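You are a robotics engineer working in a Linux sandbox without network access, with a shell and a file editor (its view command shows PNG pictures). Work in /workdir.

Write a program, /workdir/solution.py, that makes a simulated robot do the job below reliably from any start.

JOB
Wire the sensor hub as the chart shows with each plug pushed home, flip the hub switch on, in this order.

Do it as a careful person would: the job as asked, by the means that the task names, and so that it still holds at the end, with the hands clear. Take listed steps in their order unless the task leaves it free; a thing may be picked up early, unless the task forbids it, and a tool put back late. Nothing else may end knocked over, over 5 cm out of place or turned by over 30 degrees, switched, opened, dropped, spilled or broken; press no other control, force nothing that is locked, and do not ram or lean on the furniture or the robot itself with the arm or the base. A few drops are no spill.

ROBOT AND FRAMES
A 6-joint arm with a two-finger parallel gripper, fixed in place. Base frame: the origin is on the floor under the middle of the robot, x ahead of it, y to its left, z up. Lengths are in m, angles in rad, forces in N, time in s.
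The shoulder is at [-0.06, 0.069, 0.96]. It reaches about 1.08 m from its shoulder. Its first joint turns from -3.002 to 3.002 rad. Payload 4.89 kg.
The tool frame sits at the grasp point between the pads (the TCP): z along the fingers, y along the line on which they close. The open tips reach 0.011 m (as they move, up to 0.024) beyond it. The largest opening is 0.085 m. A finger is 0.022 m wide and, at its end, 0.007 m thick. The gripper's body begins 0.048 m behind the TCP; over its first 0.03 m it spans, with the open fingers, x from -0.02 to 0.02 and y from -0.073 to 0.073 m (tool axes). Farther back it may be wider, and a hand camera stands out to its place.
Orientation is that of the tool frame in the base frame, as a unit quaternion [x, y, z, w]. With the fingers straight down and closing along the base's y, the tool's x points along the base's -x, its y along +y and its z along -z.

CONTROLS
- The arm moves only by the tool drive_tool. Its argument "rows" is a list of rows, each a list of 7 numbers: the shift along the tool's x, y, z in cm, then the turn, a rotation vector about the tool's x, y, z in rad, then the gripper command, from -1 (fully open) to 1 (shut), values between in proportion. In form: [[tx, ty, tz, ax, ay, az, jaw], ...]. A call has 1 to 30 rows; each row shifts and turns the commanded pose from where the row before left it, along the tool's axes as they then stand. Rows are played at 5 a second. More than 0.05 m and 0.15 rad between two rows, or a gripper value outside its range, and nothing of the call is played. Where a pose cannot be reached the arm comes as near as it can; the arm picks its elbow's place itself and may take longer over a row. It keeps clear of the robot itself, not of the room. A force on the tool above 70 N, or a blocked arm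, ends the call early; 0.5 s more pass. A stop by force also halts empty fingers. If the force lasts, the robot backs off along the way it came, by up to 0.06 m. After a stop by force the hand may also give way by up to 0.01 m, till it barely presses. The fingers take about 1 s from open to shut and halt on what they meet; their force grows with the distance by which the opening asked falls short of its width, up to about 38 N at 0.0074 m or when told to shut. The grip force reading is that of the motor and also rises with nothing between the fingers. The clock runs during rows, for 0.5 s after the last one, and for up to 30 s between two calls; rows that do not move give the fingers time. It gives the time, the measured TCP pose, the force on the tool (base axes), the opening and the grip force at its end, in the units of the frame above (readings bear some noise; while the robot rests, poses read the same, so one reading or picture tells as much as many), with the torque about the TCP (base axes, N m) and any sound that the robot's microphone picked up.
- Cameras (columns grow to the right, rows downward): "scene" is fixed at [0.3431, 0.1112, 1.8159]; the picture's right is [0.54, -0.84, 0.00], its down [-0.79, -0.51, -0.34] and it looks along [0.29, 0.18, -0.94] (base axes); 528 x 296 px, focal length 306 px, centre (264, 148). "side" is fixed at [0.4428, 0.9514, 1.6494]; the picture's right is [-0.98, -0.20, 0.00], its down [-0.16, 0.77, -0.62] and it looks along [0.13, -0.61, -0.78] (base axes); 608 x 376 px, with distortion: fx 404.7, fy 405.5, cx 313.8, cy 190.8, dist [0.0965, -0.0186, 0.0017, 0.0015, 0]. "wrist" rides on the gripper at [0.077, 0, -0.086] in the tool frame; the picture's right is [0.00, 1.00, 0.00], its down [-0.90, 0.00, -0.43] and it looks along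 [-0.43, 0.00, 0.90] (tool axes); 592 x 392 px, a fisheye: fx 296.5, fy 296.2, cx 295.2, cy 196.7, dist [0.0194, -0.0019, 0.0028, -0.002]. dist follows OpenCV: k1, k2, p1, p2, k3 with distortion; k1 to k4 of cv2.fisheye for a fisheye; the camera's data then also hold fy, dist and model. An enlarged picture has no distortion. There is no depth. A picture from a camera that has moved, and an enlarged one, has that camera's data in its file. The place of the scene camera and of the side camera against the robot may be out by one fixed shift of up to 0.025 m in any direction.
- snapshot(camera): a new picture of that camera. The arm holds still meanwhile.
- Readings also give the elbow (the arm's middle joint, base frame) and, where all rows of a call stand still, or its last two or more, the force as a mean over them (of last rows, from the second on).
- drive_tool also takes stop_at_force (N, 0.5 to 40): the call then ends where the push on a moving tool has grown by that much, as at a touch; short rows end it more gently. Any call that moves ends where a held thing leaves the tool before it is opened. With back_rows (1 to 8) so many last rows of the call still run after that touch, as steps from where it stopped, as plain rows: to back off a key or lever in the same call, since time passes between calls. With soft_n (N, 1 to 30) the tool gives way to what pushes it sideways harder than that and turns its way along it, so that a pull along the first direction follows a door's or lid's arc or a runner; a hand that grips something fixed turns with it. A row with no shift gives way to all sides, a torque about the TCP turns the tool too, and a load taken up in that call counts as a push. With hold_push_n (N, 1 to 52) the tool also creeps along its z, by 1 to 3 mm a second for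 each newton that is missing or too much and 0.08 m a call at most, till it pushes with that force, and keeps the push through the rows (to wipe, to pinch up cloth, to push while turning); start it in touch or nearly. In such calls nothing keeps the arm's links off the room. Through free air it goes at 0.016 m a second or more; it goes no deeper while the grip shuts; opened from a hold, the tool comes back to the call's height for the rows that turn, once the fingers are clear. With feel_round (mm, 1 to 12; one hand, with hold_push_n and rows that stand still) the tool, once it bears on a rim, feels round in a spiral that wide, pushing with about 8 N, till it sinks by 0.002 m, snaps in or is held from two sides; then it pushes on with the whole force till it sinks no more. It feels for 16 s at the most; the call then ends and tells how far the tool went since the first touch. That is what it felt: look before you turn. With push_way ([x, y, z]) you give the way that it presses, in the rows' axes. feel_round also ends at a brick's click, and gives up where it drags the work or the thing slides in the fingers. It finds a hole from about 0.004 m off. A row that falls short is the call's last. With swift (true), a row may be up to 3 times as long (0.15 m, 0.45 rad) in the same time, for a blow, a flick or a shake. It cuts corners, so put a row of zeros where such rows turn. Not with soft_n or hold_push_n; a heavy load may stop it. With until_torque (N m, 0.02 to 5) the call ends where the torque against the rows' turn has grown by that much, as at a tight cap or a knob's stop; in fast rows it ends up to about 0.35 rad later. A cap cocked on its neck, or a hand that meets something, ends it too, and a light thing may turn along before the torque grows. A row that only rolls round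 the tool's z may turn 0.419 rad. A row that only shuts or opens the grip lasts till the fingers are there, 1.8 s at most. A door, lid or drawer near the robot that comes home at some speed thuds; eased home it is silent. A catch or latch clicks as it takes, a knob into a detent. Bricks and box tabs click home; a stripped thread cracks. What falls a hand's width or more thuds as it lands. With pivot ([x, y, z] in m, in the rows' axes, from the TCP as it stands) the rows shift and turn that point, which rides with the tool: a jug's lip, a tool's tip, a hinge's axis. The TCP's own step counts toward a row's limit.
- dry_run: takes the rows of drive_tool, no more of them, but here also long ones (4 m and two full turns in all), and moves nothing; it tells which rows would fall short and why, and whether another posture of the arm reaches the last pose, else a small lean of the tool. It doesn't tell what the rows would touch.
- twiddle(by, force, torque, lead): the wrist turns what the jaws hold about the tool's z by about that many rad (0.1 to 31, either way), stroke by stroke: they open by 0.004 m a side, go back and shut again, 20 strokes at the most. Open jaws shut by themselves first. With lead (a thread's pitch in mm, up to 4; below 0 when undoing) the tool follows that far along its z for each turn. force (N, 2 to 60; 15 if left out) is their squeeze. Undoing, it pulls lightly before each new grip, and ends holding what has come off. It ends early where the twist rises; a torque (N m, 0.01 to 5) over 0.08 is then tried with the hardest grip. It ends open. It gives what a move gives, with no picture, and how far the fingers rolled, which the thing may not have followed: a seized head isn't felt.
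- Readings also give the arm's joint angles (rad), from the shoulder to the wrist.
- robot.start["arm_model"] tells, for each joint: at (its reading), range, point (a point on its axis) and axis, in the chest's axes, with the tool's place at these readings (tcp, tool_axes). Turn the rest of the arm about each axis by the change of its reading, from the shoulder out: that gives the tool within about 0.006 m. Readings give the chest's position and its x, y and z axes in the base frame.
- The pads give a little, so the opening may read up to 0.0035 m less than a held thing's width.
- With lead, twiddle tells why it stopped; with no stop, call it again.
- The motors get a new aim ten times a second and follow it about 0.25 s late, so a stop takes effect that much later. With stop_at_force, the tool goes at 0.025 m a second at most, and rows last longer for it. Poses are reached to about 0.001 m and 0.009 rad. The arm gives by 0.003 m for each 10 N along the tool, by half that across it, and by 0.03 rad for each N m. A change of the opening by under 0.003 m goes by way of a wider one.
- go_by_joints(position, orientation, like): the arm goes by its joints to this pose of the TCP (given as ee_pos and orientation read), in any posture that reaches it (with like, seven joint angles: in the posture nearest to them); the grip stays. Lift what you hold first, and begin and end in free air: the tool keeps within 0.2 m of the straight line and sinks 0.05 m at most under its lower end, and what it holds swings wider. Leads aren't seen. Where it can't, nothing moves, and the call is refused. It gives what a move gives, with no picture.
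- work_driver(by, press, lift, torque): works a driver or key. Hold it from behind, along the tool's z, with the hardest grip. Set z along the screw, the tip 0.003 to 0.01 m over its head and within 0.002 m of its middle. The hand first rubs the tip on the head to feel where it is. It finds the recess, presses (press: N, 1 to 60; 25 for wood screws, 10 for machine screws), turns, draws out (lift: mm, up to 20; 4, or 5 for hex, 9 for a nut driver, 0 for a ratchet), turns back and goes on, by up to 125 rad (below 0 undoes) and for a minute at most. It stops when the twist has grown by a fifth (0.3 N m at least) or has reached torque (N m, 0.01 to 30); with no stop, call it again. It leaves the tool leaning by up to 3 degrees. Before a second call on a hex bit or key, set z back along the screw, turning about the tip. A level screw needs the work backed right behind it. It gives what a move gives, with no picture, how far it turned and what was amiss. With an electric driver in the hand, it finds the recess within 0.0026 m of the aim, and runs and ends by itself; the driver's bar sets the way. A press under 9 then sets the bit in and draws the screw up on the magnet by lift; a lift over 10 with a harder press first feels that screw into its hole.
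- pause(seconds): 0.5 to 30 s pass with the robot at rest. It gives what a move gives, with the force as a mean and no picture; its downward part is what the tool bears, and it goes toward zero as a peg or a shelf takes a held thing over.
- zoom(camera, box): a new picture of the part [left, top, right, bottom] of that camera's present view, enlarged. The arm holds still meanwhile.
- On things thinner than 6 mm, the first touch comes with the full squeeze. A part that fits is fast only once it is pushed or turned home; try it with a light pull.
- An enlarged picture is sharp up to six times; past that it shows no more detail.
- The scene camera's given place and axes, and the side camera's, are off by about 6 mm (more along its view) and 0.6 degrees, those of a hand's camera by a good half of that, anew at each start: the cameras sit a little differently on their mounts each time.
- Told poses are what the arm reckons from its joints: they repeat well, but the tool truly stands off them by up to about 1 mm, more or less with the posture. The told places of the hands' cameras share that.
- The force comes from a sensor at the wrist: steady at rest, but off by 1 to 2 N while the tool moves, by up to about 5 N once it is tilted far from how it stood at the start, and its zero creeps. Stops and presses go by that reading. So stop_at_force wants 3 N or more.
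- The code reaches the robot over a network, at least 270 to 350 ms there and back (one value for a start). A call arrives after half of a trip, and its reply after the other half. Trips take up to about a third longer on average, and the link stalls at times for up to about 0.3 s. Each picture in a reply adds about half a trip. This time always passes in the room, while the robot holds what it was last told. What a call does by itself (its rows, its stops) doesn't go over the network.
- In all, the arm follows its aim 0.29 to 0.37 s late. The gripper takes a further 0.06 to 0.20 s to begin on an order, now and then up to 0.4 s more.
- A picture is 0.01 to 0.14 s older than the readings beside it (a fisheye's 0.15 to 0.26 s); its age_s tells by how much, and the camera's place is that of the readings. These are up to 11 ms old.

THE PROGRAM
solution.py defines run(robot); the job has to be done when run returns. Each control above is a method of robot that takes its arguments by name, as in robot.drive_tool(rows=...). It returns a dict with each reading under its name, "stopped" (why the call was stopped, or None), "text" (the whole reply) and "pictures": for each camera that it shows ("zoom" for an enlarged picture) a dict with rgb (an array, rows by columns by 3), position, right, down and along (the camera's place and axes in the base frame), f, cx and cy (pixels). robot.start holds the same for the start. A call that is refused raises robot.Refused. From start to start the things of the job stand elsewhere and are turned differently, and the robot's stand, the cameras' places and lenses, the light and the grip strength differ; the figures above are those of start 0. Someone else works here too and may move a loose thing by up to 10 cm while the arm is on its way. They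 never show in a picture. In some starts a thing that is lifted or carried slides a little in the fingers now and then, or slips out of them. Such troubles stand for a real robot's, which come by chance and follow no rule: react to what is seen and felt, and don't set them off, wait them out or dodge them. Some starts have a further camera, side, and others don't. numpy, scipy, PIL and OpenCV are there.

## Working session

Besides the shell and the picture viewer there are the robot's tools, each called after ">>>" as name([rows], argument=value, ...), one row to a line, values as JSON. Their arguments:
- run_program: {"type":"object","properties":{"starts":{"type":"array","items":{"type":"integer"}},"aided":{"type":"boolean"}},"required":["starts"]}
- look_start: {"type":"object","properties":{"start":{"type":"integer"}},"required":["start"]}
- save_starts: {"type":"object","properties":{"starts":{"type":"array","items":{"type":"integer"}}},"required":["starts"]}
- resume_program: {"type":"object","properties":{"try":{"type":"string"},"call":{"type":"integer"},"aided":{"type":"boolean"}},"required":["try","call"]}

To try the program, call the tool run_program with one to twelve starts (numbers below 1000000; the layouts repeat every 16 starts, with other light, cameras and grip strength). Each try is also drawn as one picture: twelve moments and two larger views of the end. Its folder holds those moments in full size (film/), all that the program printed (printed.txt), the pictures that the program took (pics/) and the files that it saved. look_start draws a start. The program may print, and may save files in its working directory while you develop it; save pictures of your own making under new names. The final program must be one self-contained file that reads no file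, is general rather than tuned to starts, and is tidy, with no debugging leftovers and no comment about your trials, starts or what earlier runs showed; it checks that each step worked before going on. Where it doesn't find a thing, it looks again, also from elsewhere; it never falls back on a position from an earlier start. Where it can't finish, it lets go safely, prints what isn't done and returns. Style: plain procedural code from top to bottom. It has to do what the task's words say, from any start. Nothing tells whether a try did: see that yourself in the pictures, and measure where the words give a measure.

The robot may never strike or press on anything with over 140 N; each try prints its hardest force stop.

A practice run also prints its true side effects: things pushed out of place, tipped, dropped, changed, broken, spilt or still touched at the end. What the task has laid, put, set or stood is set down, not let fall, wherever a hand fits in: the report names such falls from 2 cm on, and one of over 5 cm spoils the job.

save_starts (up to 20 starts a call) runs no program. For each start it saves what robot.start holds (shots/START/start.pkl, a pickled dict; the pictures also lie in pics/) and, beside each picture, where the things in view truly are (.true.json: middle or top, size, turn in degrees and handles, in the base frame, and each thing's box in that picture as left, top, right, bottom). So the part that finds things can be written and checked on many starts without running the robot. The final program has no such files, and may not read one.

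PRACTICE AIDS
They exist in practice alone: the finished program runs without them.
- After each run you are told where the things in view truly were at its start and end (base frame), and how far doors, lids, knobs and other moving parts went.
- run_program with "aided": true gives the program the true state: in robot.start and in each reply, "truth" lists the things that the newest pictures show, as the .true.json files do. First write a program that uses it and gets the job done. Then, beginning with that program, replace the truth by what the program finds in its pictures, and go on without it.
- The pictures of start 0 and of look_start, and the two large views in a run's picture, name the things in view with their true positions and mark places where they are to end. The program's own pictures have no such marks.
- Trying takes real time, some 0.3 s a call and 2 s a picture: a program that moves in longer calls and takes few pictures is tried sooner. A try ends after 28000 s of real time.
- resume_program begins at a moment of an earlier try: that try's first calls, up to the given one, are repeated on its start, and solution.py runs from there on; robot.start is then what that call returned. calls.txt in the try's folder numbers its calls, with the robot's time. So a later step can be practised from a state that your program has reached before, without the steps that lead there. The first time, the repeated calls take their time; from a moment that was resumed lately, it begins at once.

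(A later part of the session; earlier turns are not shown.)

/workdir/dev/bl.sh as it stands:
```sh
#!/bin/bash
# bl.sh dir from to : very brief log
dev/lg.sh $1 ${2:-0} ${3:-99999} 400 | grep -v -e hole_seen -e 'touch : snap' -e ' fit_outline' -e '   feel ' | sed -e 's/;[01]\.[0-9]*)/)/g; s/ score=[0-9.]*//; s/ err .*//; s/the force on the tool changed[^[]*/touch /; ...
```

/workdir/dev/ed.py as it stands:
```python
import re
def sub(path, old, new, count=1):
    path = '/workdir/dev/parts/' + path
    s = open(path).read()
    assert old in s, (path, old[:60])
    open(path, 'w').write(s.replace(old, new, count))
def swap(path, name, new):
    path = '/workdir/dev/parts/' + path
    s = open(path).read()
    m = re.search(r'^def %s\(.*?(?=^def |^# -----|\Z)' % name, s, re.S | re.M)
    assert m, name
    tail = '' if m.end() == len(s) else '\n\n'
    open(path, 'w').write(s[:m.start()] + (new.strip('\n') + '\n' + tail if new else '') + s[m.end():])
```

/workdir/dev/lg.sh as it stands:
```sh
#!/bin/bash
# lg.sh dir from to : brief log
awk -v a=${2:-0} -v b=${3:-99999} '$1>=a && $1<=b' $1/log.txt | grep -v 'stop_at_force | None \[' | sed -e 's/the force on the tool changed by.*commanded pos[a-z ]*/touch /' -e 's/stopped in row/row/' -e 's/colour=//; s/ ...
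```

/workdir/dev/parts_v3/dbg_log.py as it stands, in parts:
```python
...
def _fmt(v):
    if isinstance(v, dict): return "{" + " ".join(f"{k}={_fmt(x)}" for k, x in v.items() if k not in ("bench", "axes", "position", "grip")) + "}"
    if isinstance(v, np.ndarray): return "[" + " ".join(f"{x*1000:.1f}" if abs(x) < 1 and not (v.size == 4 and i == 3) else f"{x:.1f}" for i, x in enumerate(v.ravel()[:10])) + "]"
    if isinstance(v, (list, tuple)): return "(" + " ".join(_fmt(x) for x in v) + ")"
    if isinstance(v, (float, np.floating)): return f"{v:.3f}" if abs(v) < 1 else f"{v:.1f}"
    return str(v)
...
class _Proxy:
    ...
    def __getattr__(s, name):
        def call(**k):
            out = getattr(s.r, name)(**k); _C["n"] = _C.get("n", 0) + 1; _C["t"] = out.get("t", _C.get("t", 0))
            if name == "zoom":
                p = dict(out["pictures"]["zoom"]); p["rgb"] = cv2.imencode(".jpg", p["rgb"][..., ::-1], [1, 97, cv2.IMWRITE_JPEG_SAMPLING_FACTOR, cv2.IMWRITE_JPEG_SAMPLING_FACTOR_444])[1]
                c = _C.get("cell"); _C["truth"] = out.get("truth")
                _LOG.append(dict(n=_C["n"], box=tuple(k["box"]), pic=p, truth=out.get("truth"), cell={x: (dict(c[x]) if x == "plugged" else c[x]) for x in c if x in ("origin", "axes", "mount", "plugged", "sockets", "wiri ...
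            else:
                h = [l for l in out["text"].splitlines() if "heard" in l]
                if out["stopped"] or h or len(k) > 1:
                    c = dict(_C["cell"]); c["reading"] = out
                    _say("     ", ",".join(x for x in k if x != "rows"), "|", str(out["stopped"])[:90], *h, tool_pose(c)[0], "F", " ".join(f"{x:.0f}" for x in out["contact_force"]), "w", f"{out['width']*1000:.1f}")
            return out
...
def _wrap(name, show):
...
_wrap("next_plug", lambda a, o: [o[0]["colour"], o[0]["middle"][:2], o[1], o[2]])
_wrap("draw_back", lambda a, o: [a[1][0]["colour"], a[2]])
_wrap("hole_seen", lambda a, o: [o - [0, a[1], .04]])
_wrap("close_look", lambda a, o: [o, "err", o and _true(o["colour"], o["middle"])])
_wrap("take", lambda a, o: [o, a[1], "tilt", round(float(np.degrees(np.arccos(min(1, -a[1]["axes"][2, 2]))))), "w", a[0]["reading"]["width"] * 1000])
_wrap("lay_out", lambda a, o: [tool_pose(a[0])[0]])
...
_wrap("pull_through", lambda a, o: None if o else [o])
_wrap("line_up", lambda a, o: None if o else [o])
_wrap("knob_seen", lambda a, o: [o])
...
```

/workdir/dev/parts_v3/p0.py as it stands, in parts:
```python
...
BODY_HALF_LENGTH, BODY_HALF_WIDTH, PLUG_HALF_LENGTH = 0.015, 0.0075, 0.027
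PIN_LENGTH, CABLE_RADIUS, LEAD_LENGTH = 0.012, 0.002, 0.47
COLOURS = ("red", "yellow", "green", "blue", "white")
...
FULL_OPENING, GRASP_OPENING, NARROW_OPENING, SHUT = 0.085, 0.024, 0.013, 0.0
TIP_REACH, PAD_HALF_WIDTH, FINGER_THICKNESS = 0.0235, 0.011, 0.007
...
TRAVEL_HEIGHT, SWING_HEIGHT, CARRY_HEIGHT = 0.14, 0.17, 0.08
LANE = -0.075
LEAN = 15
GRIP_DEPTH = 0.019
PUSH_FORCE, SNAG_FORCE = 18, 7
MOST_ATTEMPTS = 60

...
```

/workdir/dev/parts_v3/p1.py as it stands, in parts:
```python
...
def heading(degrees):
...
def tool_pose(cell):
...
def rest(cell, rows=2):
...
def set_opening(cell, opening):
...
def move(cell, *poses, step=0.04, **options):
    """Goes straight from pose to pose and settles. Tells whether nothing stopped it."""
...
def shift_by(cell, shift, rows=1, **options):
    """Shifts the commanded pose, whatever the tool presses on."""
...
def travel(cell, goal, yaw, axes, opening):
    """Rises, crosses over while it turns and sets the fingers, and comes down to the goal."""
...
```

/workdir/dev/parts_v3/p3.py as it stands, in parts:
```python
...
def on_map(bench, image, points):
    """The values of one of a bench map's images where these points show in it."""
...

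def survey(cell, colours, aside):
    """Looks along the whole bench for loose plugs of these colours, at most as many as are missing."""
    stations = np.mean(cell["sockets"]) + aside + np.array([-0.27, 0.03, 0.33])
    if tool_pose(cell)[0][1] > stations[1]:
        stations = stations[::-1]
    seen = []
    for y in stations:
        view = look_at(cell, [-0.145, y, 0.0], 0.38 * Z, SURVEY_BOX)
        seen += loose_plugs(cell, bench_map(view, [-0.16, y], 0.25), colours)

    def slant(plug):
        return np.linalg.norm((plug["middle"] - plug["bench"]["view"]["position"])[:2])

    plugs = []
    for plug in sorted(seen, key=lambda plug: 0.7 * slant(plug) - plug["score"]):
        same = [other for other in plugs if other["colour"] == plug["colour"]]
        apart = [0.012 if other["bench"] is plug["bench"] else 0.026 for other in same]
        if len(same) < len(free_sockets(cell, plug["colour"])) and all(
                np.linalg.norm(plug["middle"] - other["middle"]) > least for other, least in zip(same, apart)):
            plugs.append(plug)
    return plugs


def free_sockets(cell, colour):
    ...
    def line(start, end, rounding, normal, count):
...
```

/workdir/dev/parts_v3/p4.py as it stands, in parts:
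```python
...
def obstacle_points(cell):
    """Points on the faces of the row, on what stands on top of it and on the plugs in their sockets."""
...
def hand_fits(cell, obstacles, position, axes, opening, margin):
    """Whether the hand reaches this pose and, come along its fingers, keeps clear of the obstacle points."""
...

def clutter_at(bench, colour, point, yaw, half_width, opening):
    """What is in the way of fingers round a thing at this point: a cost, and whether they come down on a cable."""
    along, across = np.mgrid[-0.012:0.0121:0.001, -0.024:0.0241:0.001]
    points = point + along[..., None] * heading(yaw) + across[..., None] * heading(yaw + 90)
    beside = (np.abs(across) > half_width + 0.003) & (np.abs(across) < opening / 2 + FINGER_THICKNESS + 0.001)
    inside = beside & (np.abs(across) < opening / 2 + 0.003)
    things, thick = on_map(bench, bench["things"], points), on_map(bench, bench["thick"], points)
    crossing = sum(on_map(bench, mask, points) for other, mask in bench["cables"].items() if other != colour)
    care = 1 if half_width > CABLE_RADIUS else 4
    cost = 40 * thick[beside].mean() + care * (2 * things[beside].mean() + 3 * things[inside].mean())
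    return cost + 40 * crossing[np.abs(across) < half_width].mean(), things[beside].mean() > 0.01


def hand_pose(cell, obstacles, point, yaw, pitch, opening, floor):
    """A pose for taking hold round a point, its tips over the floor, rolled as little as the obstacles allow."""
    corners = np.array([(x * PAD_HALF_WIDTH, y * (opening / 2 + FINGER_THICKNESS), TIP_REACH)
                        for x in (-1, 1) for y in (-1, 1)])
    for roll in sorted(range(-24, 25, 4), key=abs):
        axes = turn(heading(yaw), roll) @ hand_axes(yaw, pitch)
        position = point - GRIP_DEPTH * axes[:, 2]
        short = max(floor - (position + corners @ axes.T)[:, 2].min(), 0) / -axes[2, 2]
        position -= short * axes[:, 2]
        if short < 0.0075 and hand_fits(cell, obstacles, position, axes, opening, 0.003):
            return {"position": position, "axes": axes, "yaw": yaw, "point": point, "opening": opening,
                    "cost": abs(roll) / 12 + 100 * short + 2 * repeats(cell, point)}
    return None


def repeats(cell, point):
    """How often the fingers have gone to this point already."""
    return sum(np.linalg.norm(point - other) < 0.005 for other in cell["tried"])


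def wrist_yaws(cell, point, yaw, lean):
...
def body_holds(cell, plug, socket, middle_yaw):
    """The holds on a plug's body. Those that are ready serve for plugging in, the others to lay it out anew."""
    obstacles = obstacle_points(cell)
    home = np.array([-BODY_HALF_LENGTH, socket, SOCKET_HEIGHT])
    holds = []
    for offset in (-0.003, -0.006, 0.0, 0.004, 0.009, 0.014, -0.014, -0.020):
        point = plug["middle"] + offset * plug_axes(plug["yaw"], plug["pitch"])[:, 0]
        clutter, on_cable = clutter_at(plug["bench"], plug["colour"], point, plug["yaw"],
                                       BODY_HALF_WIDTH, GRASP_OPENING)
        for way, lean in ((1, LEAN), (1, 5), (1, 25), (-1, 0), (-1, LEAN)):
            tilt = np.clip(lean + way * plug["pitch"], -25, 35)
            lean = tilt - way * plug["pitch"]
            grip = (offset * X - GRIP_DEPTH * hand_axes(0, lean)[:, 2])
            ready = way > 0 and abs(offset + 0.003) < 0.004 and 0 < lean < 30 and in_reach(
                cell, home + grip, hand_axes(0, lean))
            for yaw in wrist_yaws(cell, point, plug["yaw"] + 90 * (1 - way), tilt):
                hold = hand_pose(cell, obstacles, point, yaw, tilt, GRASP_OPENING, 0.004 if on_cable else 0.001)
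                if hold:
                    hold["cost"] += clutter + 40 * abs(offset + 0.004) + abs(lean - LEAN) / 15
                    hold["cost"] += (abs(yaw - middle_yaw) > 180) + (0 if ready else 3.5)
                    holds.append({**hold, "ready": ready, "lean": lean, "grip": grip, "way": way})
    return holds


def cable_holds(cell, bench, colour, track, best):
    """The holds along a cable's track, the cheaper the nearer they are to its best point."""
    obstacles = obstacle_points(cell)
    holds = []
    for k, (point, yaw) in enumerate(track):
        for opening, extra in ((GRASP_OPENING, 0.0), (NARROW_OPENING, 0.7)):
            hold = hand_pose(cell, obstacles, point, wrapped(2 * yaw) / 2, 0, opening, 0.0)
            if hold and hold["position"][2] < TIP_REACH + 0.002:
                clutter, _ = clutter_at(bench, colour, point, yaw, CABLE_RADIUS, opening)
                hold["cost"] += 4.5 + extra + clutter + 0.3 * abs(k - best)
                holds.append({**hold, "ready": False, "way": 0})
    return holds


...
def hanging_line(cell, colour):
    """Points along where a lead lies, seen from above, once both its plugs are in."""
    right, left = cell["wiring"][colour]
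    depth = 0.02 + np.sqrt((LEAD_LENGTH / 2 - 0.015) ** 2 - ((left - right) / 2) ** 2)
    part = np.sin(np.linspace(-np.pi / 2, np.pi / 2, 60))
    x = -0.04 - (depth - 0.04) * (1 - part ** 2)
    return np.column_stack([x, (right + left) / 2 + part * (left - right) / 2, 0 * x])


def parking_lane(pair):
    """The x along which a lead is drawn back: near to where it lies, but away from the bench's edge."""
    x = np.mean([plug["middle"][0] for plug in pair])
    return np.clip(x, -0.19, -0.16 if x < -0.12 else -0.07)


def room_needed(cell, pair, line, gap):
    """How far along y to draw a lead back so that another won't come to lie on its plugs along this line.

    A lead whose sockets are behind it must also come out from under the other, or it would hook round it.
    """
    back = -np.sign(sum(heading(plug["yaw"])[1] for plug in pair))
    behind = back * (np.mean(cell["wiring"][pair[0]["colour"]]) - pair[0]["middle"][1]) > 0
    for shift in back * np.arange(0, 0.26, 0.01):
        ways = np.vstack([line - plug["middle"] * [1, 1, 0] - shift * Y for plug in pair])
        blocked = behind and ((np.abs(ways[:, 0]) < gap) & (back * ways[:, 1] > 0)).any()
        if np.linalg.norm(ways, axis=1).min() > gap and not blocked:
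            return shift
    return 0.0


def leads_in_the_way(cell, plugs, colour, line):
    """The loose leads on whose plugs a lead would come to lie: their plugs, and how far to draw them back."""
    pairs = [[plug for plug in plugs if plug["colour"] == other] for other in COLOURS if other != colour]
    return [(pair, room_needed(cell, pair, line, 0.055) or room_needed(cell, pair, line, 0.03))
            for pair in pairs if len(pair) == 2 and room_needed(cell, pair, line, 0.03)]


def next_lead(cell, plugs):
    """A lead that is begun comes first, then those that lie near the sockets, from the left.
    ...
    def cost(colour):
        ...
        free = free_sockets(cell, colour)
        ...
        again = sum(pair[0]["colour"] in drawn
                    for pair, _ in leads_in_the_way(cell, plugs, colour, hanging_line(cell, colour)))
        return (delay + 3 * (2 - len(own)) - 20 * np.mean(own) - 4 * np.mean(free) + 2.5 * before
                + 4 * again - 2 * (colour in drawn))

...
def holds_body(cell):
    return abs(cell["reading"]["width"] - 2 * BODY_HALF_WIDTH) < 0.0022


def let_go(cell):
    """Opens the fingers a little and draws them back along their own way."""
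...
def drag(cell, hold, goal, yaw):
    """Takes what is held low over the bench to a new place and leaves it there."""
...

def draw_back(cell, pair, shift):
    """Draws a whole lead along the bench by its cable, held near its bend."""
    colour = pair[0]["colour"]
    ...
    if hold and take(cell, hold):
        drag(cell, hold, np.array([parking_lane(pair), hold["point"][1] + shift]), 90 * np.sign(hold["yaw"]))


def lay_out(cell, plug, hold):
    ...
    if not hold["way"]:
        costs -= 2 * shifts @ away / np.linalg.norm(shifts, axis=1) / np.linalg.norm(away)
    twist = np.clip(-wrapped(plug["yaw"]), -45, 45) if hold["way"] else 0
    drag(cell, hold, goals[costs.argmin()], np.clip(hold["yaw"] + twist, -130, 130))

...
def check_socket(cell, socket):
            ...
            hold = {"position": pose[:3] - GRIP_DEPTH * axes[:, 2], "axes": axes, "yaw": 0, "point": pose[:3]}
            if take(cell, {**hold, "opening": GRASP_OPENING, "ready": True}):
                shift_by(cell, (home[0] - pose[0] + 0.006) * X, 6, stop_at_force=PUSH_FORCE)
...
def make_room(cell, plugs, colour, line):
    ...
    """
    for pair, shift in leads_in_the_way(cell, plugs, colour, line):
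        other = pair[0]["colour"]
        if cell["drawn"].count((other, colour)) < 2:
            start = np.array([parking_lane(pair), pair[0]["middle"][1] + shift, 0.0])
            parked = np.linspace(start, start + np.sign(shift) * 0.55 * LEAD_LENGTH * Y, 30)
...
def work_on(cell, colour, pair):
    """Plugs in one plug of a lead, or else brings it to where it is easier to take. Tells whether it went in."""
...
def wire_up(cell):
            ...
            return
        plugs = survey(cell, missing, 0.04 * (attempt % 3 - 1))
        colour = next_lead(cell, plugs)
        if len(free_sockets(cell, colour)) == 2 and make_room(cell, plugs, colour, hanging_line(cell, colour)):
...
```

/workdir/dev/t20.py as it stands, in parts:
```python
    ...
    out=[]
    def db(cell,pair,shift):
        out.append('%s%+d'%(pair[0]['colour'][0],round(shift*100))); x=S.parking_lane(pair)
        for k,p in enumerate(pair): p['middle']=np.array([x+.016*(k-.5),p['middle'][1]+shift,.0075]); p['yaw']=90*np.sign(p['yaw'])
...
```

View /workdir/dev/g.png

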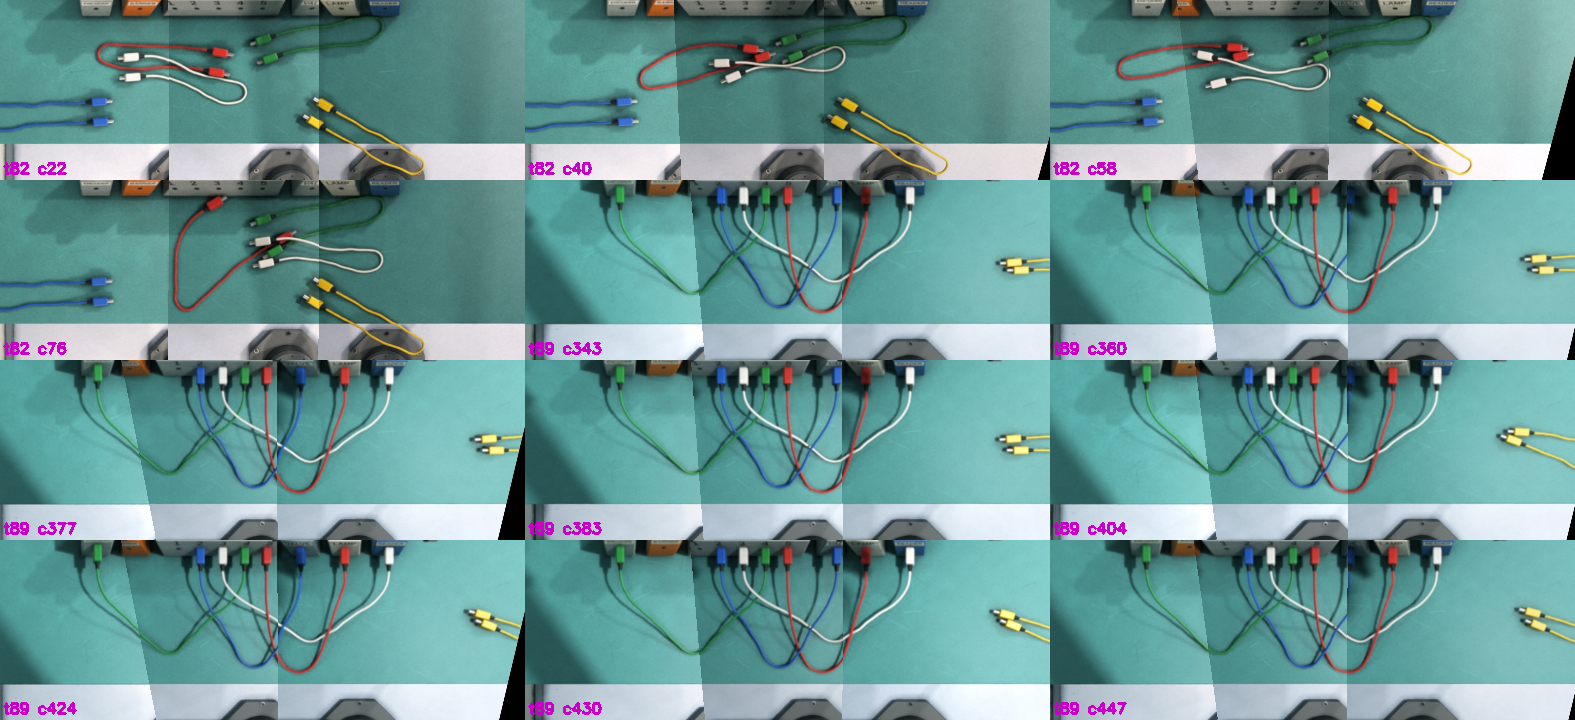

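```bash
cd /workdir; python3 - <<'EOF'
import sys; sys.path.insert(0,'/workdir/dev')
from ed import *
swap('p4.py', 'clutter_at', '''
def clutter_at(bench, colour, point, yaw, half_width, opening):
    """What is in the way of fingers round a thing at this point: a cost, and whether they come down on a cable."""
    along, across = np.mgrid[-0.012:0.0121:0.001, -0.027:0.0271:0.001]
    points = point + along[..., None] * heading(yaw) + across[..., None] * heading(yaw + 90)
    outside = np.abs(across) > half_width + 0.003
    jaws, tips, fingers = (np.abs(across) < opening / 2 + width for width in (0.002, FINGER_THICKNESS + 0.001, 0.014))
    thick = on_map(bench, bench["thick"], points)
    thin = on_map(bench, bench["things"] & ~bench["thick"], points)
    foreign = sum(on_map(bench, mask, points) for other, mask in bench["cables"].items() if other != colour)
    body = half_width > CABLE_RADIUS
    cost = (6 if body else 40) * thick[fingers & outside].mean() + 40 * foreign[jaws].mean()
    cost += (1 if body else 4) * (2 * thin[tips & outside].mean() + 3 * thin[jaws & outside].mean())
    return cost, thin[tips & outside].mean() > 0.02
''')
sub('p4.py', '"cost": abs(roll) / 12 + 100 * short + 2 * repeats(cell, point)}', '"cost": abs(roll) / 12 + 100 * short + 2.5 * repeats(cell, point)}')
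swap('p4.py', 'repeats', '''
def repeats(cell, point):
    """How often the fingers have gone to this point, or near it, already."""
    return sum(np.exp(-np.sum((point - other) ** 2) / 0.012 ** 2) for other in cell["tried"])
''')
sub('p4.py', '''holds.append({**hold, "ready": ready, "lean": lean, "grip": grip, "way": way})''',
 '''holds.append({**hold, "ready": ready, "lean": lean, "grip": grip, "way": way,
                                  "widths": (LEAST_WIDTH if ready else CABLE_RADIUS,
                                             FLAT_WIDTH if on_cable else CORNER_WIDTH)})''')
sub('p4.py', '''holds.append({**hold, "ready": False, "way": 0})''', '''holds.append({**hold, "ready": False, "way": 0, "widths": (0.0015, 0.006)})''')
sub('p4.py', '''{**hold, "opening": GRASP_OPENING, "ready": True}''', '''{**hold, "opening": GRASP_OPENING, "widths": (LEAST_WIDTH, CORNER_WIDTH)}''')
sub('p0.py', 'PIN_LENGTH, CABLE', 'LEAST_WIDTH, FLAT_WIDTH, CORNER_WIDTH = 0.0128, 0.0172, 0.0198\nPIN_LENGTH, CABLE')
sub('p4.py', '''    return abs(cell["reading"]["width"] - 2 * BODY_HALF_WIDTH) < 0.0022''', '''    return LEAST_WIDTH < cell["reading"]["width"] < CORNER_WIDTH''')
swap('p4.py', 'take', '''
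def nudge_aside(cell, opening):
    """Opens the fingers on what they have come down on, which pushes it aside, and resets them."""
    forward = tool_pose(cell)[1][:, 2]
    shift_by(cell, 0.002 * forward, 2)
    cell["opening"] = opening + SPREAD
    shift_by(cell, 0.001 * forward, 4)
    shift_by(cell, -0.012 * forward, 2)
    cell["opening"] = opening
    rest(cell, 3)


def take(cell, hold):
    """Closes the fingers at a hold. Tells whether they have what they went for."""
    position, axes, opening = hold["position"], hold["axes"], hold["opening"]
    cell["tried"].append(hold["point"])
    travel(cell, position - 0.045 * axes[:, 2], hold["yaw"], axes, opening)
    room = hand_fits(cell, obstacle_points(cell), position, axes, opening + SPREAD, 0.002)
    for nudges_left in (2, 1, 0):
        move(cell, (position, axes), step=0.005, stop_at_force=8)
        short = tool_pose(cell)[0][2] - position[2]
        if not (nudges_left and room and 0.003 < short < 0.019):
            break
        nudge_aside(cell, opening)
    if short < 0.005:
        set_opening(cell, SHUT)
        rest(cell)
        if hold["widths"][0] < cell["reading"]["width"] < hold["widths"][1]:
            return True
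    let_go(cell)
    return False
''')
sub('p0.py', 'GRIP_DEPTH = 0.019', 'GRIP_DEPTH, SPREAD = 0.019, 0.024')

swap('p4.py', 'parking_lane', '''
def back_way(pair):
    """The sign of y in which a loose lead's bend lies from its plugs."""
    return -np.sign(sum(heading(plug["yaw"])[1] for plug in pair))


def parking_lane(plugs, pair):
    """The x along which a lead is drawn back: its own near the sockets if that is free, or else further out."""
    x, y, _ = np.mean([plug["middle"] for plug in pair], 0)
    behind = [plug["middle"][0] for plug in plugs
              if plug["colour"] != pair[0]["colour"] and back_way(pair) * (plug["middle"][1] - y) > 0]
    return min(x, -0.07) if x > -0.12 and max(behind, default=-1) < -0.13 else np.clip(x, -0.19, -0.17)
''')
swap('p4.py', 'room_needed', '''
def room_needed(cell, pair, lane, line, gap):
    """How far along y to draw a lead back so that another won't come to lie on its plugs along this line.

    A lead whose sockets are behind it must also come out from under the other, or it would hook round it.
    """
    back = back_way(pair)
    x, y, _ = np.mean([plug["middle"] for plug in pair], 0)
    behind = back * (np.mean(cell["wiring"][pair[0]["colour"]]) - y) > 0
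    most = np.clip(PARKING_REACH - back * (y - np.mean(cell["sockets"])), 0, 0.3)
    for shift in np.arange(0, most, 0.01):
        moved = np.array([(lane - x) * min(shift / 0.25, 1), back * shift, 0.0])
        ways = np.vstack([line - plug["middle"] * [1, 1, 0] - moved for plug in pair])
        blocked = behind and ((np.abs(ways[:, 0]) < gap) & (back * ways[:, 1] > 0)).any()
        if np.linalg.norm(ways, axis=1).min() > gap and not blocked:
            return back * shift
    return back * most if most > 0.04 else 0.0
''')
swap('p4.py', 'leads_in_the_way', '''
def leads_in_the_way(cell, plugs, colour, line):
    """The loose leads on whose plugs a lead would come to lie: their plugs, and where to draw them back."""
    pairs = [[plug for plug in plugs if plug["colour"] == other] for other in COLOURS if other != colour]
    lanes = [(pair, parking_lane(plugs, pair)) for pair in pairs if len(pair) == 2]
    return [(pair, lane, room_needed(cell, pair, lane, line, 0.05))
            for pair, lane in lanes if room_needed(cell, pair, lane, line, 0.03)]
''')
sub('p4.py', 'for pair, _ in leads_in_the_way', 'for pair, _, _ in leads_in_the_way')
sub('p4.py', 'def draw_back(cell, pair, shift):', 'def draw_back(cell, pair, lane, shift):')
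sub('p4.py', 'np.array([parking_lane(pair), hold["point"][1] + shift])', 'np.array([lane, hold["point"][1] + shift])')
sub('p4.py', 'for pair, shift in leads_in_the_way', 'for pair, lane, shift in leads_in_the_way')
sub('p4.py', 'np.array([parking_lane(pair), pair[0]', 'np.array([lane, pair[0]')
sub('p4.py', 'draw_back(cell, pair, shift)\n', 'draw_back(cell, pair, lane, shift)\n')
sub('p0.py', 'LANE = -0.075', 'LANE, PARKING_REACH = -0.075, 0.42')
sub('dbg_log.py', '[a[1][0]["colour"], a[2]]', '[a[1][0]["colour"], a[2], a[3]]')
sub('dbg_log.py', '_wrap("line_up"', '_wrap("nudge_aside", lambda a, o: [])\n_wrap("let_go", lambda a, o: None)\n_wrap("line_up"')
sub('dbg_log.py', '("bench", "axes", "position", "grip")', '("bench", "axes", "position", "grip", "widths", "opening")')
sub('dbg_log.py', '"w", a[0]["reading"]["width"] * 1000])', '"w", a[0]["reading"]["width"] * 1000 if o else _C.get("w")])')
sub('dbg_log.py', '''                h = [l for''', '''                if _C["cell"]["opening"] == SHUT: _C["w"] = out["width"] * 1000
                elif _C["cell"]["opening"] == FULL_OPENING: _C["w"] = None
                h = [l for''')

sub('p3.py', '''def survey(cell, colours, aside):
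    """Looks along the whole bench for loose plugs of these colours, at most as many as are missing."""
    stations = np.mean(cell["sockets"]) + aside + np.array([-0.27, 0.03, 0.33])
''', '''def survey(cell, colours, stations):
    """Looks down from stations along the row for loose plugs of these colours, at most as many as are missing."""
    stations = np.mean(cell["sockets"]) + stations
''')
sub('p4.py', '''        plugs = survey(cell, missing, 0.04 * (attempt % 3 - 1))
''', '''        aside = 0.04 * (attempt % 3 - 1)
        plugs = survey(cell, missing, STATIONS[1:-1] + aside)
        if any(sum(plug["colour"] == colour for plug in plugs) < 2 == len(free_sockets(cell, colour))
               for colour in missing):
            plugs = survey(cell, missing, STATIONS - aside)
''')
sub('p0.py', 'MOST_ATTEMPTS = 60', 'STATIONS = np.array([-0.56, -0.27, 0.03, 0.33, 0.56])\nMOST_ATTEMPTS = 60')
EOF
sed -i 's/def db(cell,pair,shift):/def db(cell,pair,x,shift):/; s/; x=S.parking_lane(pair)//' dev/t20.py; dev/mk.sh; python3 dev/t20.py runs/014_* runs/009_* | tr '\n' ';'
cat > dev/body1.txt <<'EOF'
    for _ in range(2):
        work_on(cell, "white", survey(cell, ["white"], STATIONS[1:-1]))
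    survey(cell, COLOURS, STATIONS[1:-1])
EOF
python3 dev/res.py 014_start93 326 dev/body1.txt
```

```text
82 b+15 r+25 y-15 w-22 G W Y R B;83 y-15 w-10 G W R Y B;84 b+7 y-11 w-11 G W R Y B;85 y-16 w-10 G W R Y B;86 y-12 w-13 G W R Y B;87 y-7 w-9 G W R Y B;89 b+8 y-9 w-6 G W R B Y;90 b+3 y-11 w-6 G W R Y B;92 r+6 y-12 w-15 G y-13 w-24 R W Y B;93 b+7 y-9 w-14 G W R Y B;94 y-10 w-12 G W R Y B;95 b+6 y-16 w-11 G W R Y B;50 b+14 r+25 y-15 w-22 G W Y R B;51 y-14 w-10 G W R Y B;52 b+7 y-11 w-11 G W R Y B;53 y-17 w-10 G W R Y B;{np.float64(0.3189531558356183): 'green', np.float64(0.029189613469120725): 'green', np.float64(-0.18065956443073977): 'red', np.float64(-0.01064308984606085): 'red', np.float64(-0.10076449768044839): 'blue', np.float64(0.10928103025234182): 'blue'}
```

>>> resume_program(try="014_start93", call=326, aided=true)

```text
start 93: the program ran to its end; ended at 976 s after 57 calls; force stops 0; side effects: none; picture: runs/015_start93/film.png
truly, at the start (base frame, m): green lead middle [0.644, 0.076, 0.743]; green plug middle [0.661, 0.213, 0.747], turned 73.0 degrees; green plug middle [0.7, 0.202, 0.747], turned 71.0 degrees; yellow lead middle [0.627, -0.117, 0.743]; yellow plug middle [0.552, -0.001, 0.747], turned 107.0 degrees; yellow plug middle [0.586, 0.015, 0.747], turned 120.0 degrees; blue lead middle [0.612, 0.581, 0.743]; blue plug middle [0.577, 0.448, 0.747], turned 84.0 degrees; blue plug middle [0.617, 0.444, 0.747], turned 91.0 degrees; red lead middle [0.686, 0.435, 0.743]; red plug middle [0.65, 0.302, 0.747], turned 90.0 degrees; red plug middle [0.69, 0.297, 0.747], turned 82.0 degrees; white lead middle [0.5, 0.253, 0.742]; white plug middle [0.556, 0.379, 0.747], turned -10.0 degrees; white plug middle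 [0.59, 0.357, 0.747], turned 1.0 degrees; hub switch middle [0.79, 0.185, 0.823], turned to 0.0 degrees (shut 0.0, open 90.0)
truly, at the end (base frame, m): green lead middle [0.614, 0.355, 0.761]; green plug middle [0.725, 0.5, 0.78], turned 75.0 degrees; green plug middle [0.725, 0.21, 0.78], turned 100.0 degrees; yellow lead middle [0.544, -0.473, 0.731]; yellow plug middle [0.531, -0.333, 0.747], turned -114.0 degrees; yellow plug middle [0.554, -0.344, 0.747], turned -121.0 degrees; blue lead middle [0.6, 0.183, 0.76]; blue plug middle [0.725, 0.08, 0.78], turned -86.0 degrees; blue plug middle [0.725, 0.29, 0.78], turned -27.0 degrees; red lead middle [0.595, 0.088, 0.76]; red plug middle [0.725, 0.0, 0.78], turned -90.0 degrees; red plug middle [0.725, 0.17, 0.781], turned -5.0 degrees; white lead middle [0.553, -0.217, 0.743]; white plug middle [0.555, -0.097, 0.747], turned -82.0 degrees; white plug middle [0.585, -0.071, 0.747], turned 80.0 degrees; hub switch middle [0.79, 0.185, 0.823], turned to 0.0 degrees (shut 0.0, open 90.0)
truly, parts that move: hub switch turns from 0 (shut) to 90 (open) degrees: 0 at the start, 0 to 0 on the way, 0 at the end
plugged 6 setbacks [] t 975.5
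```

```bash
cd /workdir; dev/bl.sh runs/015_start93 0 9999 1 | cut -c1-160;  python3 dev/pic.py 015_start93:8:-220,-200 015_start93:34:-220,-240 015_start93:55:-220,-260
```

```text
 858 c6 survey w(-229,-195,92) w(-212,-198,96)
 858 c6 next_plug white [-229 -194] 0.069 0
 867 c10 close_look {white [-228 -195 9] yaw=89 pitch=1}
 875 c12 row 10: touch [-227 -207 41] F -1 -0 1 w 23.6
 884 c17 nudge_aside
 886 c18 row 4: touch [-228 -208 41] F -1 -0 0 w 23.6
 895 c23 nudge_aside
 897 c24 row 5: touch [-228 -208 41] F -1 -0 -1 w 23.6
 904 c28 take False {yaw=89 point=[-228 -198 9] cost=2 R l15 way=1} tilt 16 w None
 920 c35 survey w(-228,-195,88) w(-211,-198,96)
 920 c35 next_plug white [-228 -194] 0.069 0
 929 c39 close_look {white [-228 -195 8] yaw=89 pitch=0.659}
 937 c41 row 11: touch [-229 -252 24] F -1 0 1 w 23.9
 942 c44 take True {yaw=83 point=[-229 -253 2] cost=4 - way=0} tilt 0 w 3.2
 950 c46 row 6: touch [-174 -347 28] F -1 1 0 w 3.2
 957 c50 lay_out [-174 -347 67]
 975 c57 survey w(-154,-252,84) w(-185,-278,68)
```

View /workdir/dev/g.png

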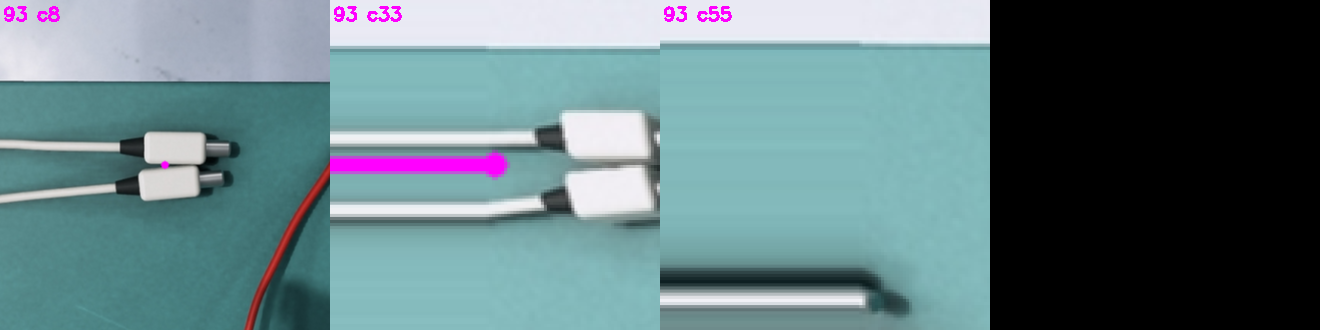

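```bash
cd /workdir; python3 - <<'EOF'
import sys; sys.path.insert(0,'/workdir/dev')
from ed import *
sub('p4.py', '''    body = half_width > CABLE_RADIUS
    cost = (6 if body else 40) * thick[fingers & outside].mean() + 40 * foreign[jaws].mean()
    cost += (1 if body else 4) * (2 * thin[tips & outside].mean() + 3 * thin[jaws & outside].mean())
''', '''    care = 1 if half_width > CABLE_RADIUS else 4
    cost = 60 * thick[tips & outside].mean() + 5 * care * thick[fingers & outside].mean() + 40 * foreign[jaws].mean()
    cost += care * (2 * thin[tips & outside].mean() + 3 * thin[jaws & outside].mean())
''')
sub('p4.py', '0.003 < short < 0.019', '0.003 < short < 0.013')
sub('p4.py', '''        costs -= 2 * shifts @ away / np.linalg.norm(shifts, axis=1) / np.linalg.norm(away)
''', '''        trailing = np.interp(np.linalg.norm(away), [0.05, 0.10], [0.3, 2.5])
        costs -= trailing * shifts @ away / np.linalg.norm(shifts, axis=1) / np.linalg.norm(away)
''')
EOF
python3 dev/res.py 014_start93 123 dev/body1.txt
```

```text
{np.float64(0.3189531558356183): 'green', np.float64(0.029189613469120725): 'green'}
```

>>> resume_program(try="014_start93", call=123, aided=true)

```text
start 93: the program ran to its end; ended at 468 s after 59 calls; force stops 0; side effects: none; picture: runs/016_start93/film.png
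truly, at the start (base frame, m): green lead middle [0.644, 0.076, 0.743]; green plug middle [0.661, 0.213, 0.747], turned 73.0 degrees; green plug middle [0.7, 0.202, 0.747], turned 71.0 degrees; yellow lead middle [0.627, -0.117, 0.743]; yellow plug middle [0.552, -0.001, 0.747], turned 107.0 degrees; yellow plug middle [0.586, 0.015, 0.747], turned 120.0 degrees; blue lead middle [0.612, 0.581, 0.743]; blue plug middle [0.577, 0.448, 0.747], turned 84.0 degrees; blue plug middle [0.617, 0.444, 0.747], turned 91.0 degrees; red lead middle [0.686, 0.435, 0.743]; red plug middle [0.65, 0.302, 0.747], turned 90.0 degrees; red plug middle [0.69, 0.297, 0.747], turned 82.0 degrees; white lead middle [0.5, 0.253, 0.742]; white plug middle [0.556, 0.379, 0.747], turned -10.0 degrees; white plug middle [0.59, 0.357, 0.747], turned 1.0 degrees; hub switch middle [0.79, 0.185, 0.823], turned to 0.0 degrees (shut 0.0, open 90.0)
truly, at the end (base frame, m): green lead middle [0.615, 0.356, 0.759]; green plug middle [0.725, 0.5, 0.78], turned 78.0 degrees; green plug middle [0.725, 0.21, 0.78], turned 157.0 degrees; yellow lead middle [0.556, -0.219, 0.743]; yellow plug middle [0.563, -0.082, 0.747], turned 82.0 degrees; yellow plug middle [0.578, -0.085, 0.747], turned 91.0 degrees; blue lead middle [0.604, 0.663, 0.743]; blue plug middle [0.587, 0.527, 0.747], turned 90.0 degrees; blue plug middle [0.622, 0.526, 0.747], turned 106.0 degrees; red lead middle [0.686, 0.436, 0.743]; red plug middle [0.652, 0.304, 0.747], turned 119.0 degrees; red plug middle [0.69, 0.297, 0.747], turned 82.0 degrees; white lead middle [0.625, 0.085, 0.761]; white plug middle [0.725, 0.25, 0.78], turned -90.0 degrees; white plug middle [0.725, -0.08, 0.78], turned -33.0 degrees; hub switch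 middle [0.79, 0.185, 0.823], turned to 0.0 degrees (shut 0.0, open 90.0)
truly, parts that move: hub switch turns from 0 (shut) to 90 (open) degrees: 0 at the start, 0 to 0 on the way, 0 at the end
plugged 4 setbacks [] t 467.7
```

```bash
cd /workdir; dev/bl.sh runs/016_start93 0 9999 1 | cut -c1-160
```

```text
 326 c6 survey w(-191,51,96) w(-221,55,96)
 326 c6 next_plug white [-190 51] -0.261 0
 334 c10 close_look {white [-190 51 8] yaw=96 pitch=1}
 342 c12 row 11: touch [-188 38 32] F -1 -0 1 w 24.3
 351 c17 nudge_aside
 356 c20 take True {yaw=96 point=[-189 45 7] cost=0.606 R l15 way=1} tilt 17 w 14.8
 393 c29 plug_in white True
 406 c36 survey w(-225,37,92)
 406 c36 next_plug white [-225 37] 0.069 110
 414 c40 close_look {white [-224 38 7] yaw=93 pitch=0}
 425 c44 take True {yaw=93 point=[-224 35 7] cost=0.112 R l15 way=1} tilt 15 w 15.2
 452 c52 plug_in white True
 467 c59 survey b(-152,346,-88) b(-117,345,-88) r(-49,117,-96) r(-87,123,-96) y(-161,-267,80) y(-177,-263,84)
```

```bash
cd /workdir; sed -i "s/out.append('%s%+d'%(pair\[0\]\['colour'\]\[0\],round(shift\*100)))/out.append('%s%+d(%s)'%(pair[0]['colour'][0],round(shift*100),col[0]+cell['drawn'][-1][1][0]))/" dev/t20.py; sed -i 's/+ 4 \* again - 2/+ 6 * again - 2/' dev/parts/p4.py; dev/mk.sh; python3 dev/t20.py runs/014_start82 runs/014_start92 runs/009_start50 runs/011_start76; grep -m1 survey runs/014_start82/log.txt
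```

```text
82 b+15(gr) r+25(gg) y-15(gw) w-22(gg) G W Y R B
92 r+6(gg) y-12(gw) w-15(gg) G W R Y B
50 b+14(gr) r+25(gg) y-15(gw) w-22(gg) G W Y R B
76 r+6(gg) y-13(gw) w-15(gg) G W R Y B
  44.4 c22  survey b(-173,302,-88;0.97) b(-213,300,-88;0.98) g(-49,-26,108;0.89) g(-86,-40,108;0.85) r(-114,68,-100;1.00) r(-74,60,-100;0.97) w(-124,235,96;0.97) w(-84,238,96;0.88) y(-215,-129,60;0.87) y(-180,-150,60;0.87)
```

```bash
cd /workdir; python3 - <<'EOF'
import sys; sys.path.insert(0,'/workdir/dev')
from ed import *
sub('p4.py', 'depth = 0.02 + np.sqrt', 'depth = 0.04 + np.sqrt')
swap('p4.py', 'leads_in_the_way', '''
def leads_in_the_way(cell, plugs, colour, line):
    """The loose leads on whose plugs a lead would come to lie: their plugs, and where to draw them back."""
    found = []
    for other in COLOURS:
        pair = [plug for plug in plugs if plug["colour"] == other]
        if other != colour and len(pair) == 2:
            lane = parking_lane(plugs, pair)
            least, ample = (room_needed(cell, pair, lane, line, gap) for gap in (0.03, 0.05))
            if least:
                found.append((pair, lane, back_way(pair) * min(ample, least + 0.04)))
    return sorted(found, key=lambda lead: -abs(lead[2]))
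''')
sub('p4.py', '''            return back * shift
    return back * most if''', '''            return shift
    return most if''')
sub('p4.py', '''        drag(cell, hold, np.array([lane, hold["point"][1] + shift]), 90 * np.sign(hold["yaw"]))''',
'''        aside = np.clip(lane - hold["point"][0], -0.7 * abs(shift), 0.7 * abs(shift))
        drag(cell, hold, hold["point"] + [aside, shift, 0], 90 * np.sign(hold["yaw"]))''')
EOF
dev/mk.sh; sed -i "s/'%s%+d(%s)'%(pair\[0\]\['colour'\]\[0\],round(shift\*100),col\[0\]+cell\['drawn'\]\[-1\]\[1\]\[0\])/'%s%+d'%(pair[0]['colour'][0],round(shift*100))/" dev/t20.py; python3 dev/t20.py runs/014_* runs/011_start72 runs/011_start75 runs/011_start80 runs/011_start81| tr '\n' ';'; dev/mk.sh dbg_log
```

```text
82 y-16 w-23 r+5 G W R Y B;83 y-15 w-10 G W R Y B;84 y-12 w-12 b+8 G W R Y B;85 y-16 w-10 b+4 G W R Y B;86 y-14 w-15 b+3 G W R Y B;87 y-8 w-10 b+3 G W R Y B;89 b+9 y-10 w-7 G W R B Y;90 y-12 w-7 b+4 G W R Y B;92 y-13 w-16 r+5 G W R Y B;93 y-10 w-15 b+7 G W R Y B;94 y-11 w-13 G W R Y B;95 y-17 w-12 b+7 G W R Y B;72 y-11 w-8 G W R Y B;75 b+6 y-16 w-6 G W R Y B;80 y-16 w-14 b+5 G W R Y B;81 y-17 w-18 G W R Y B;
```

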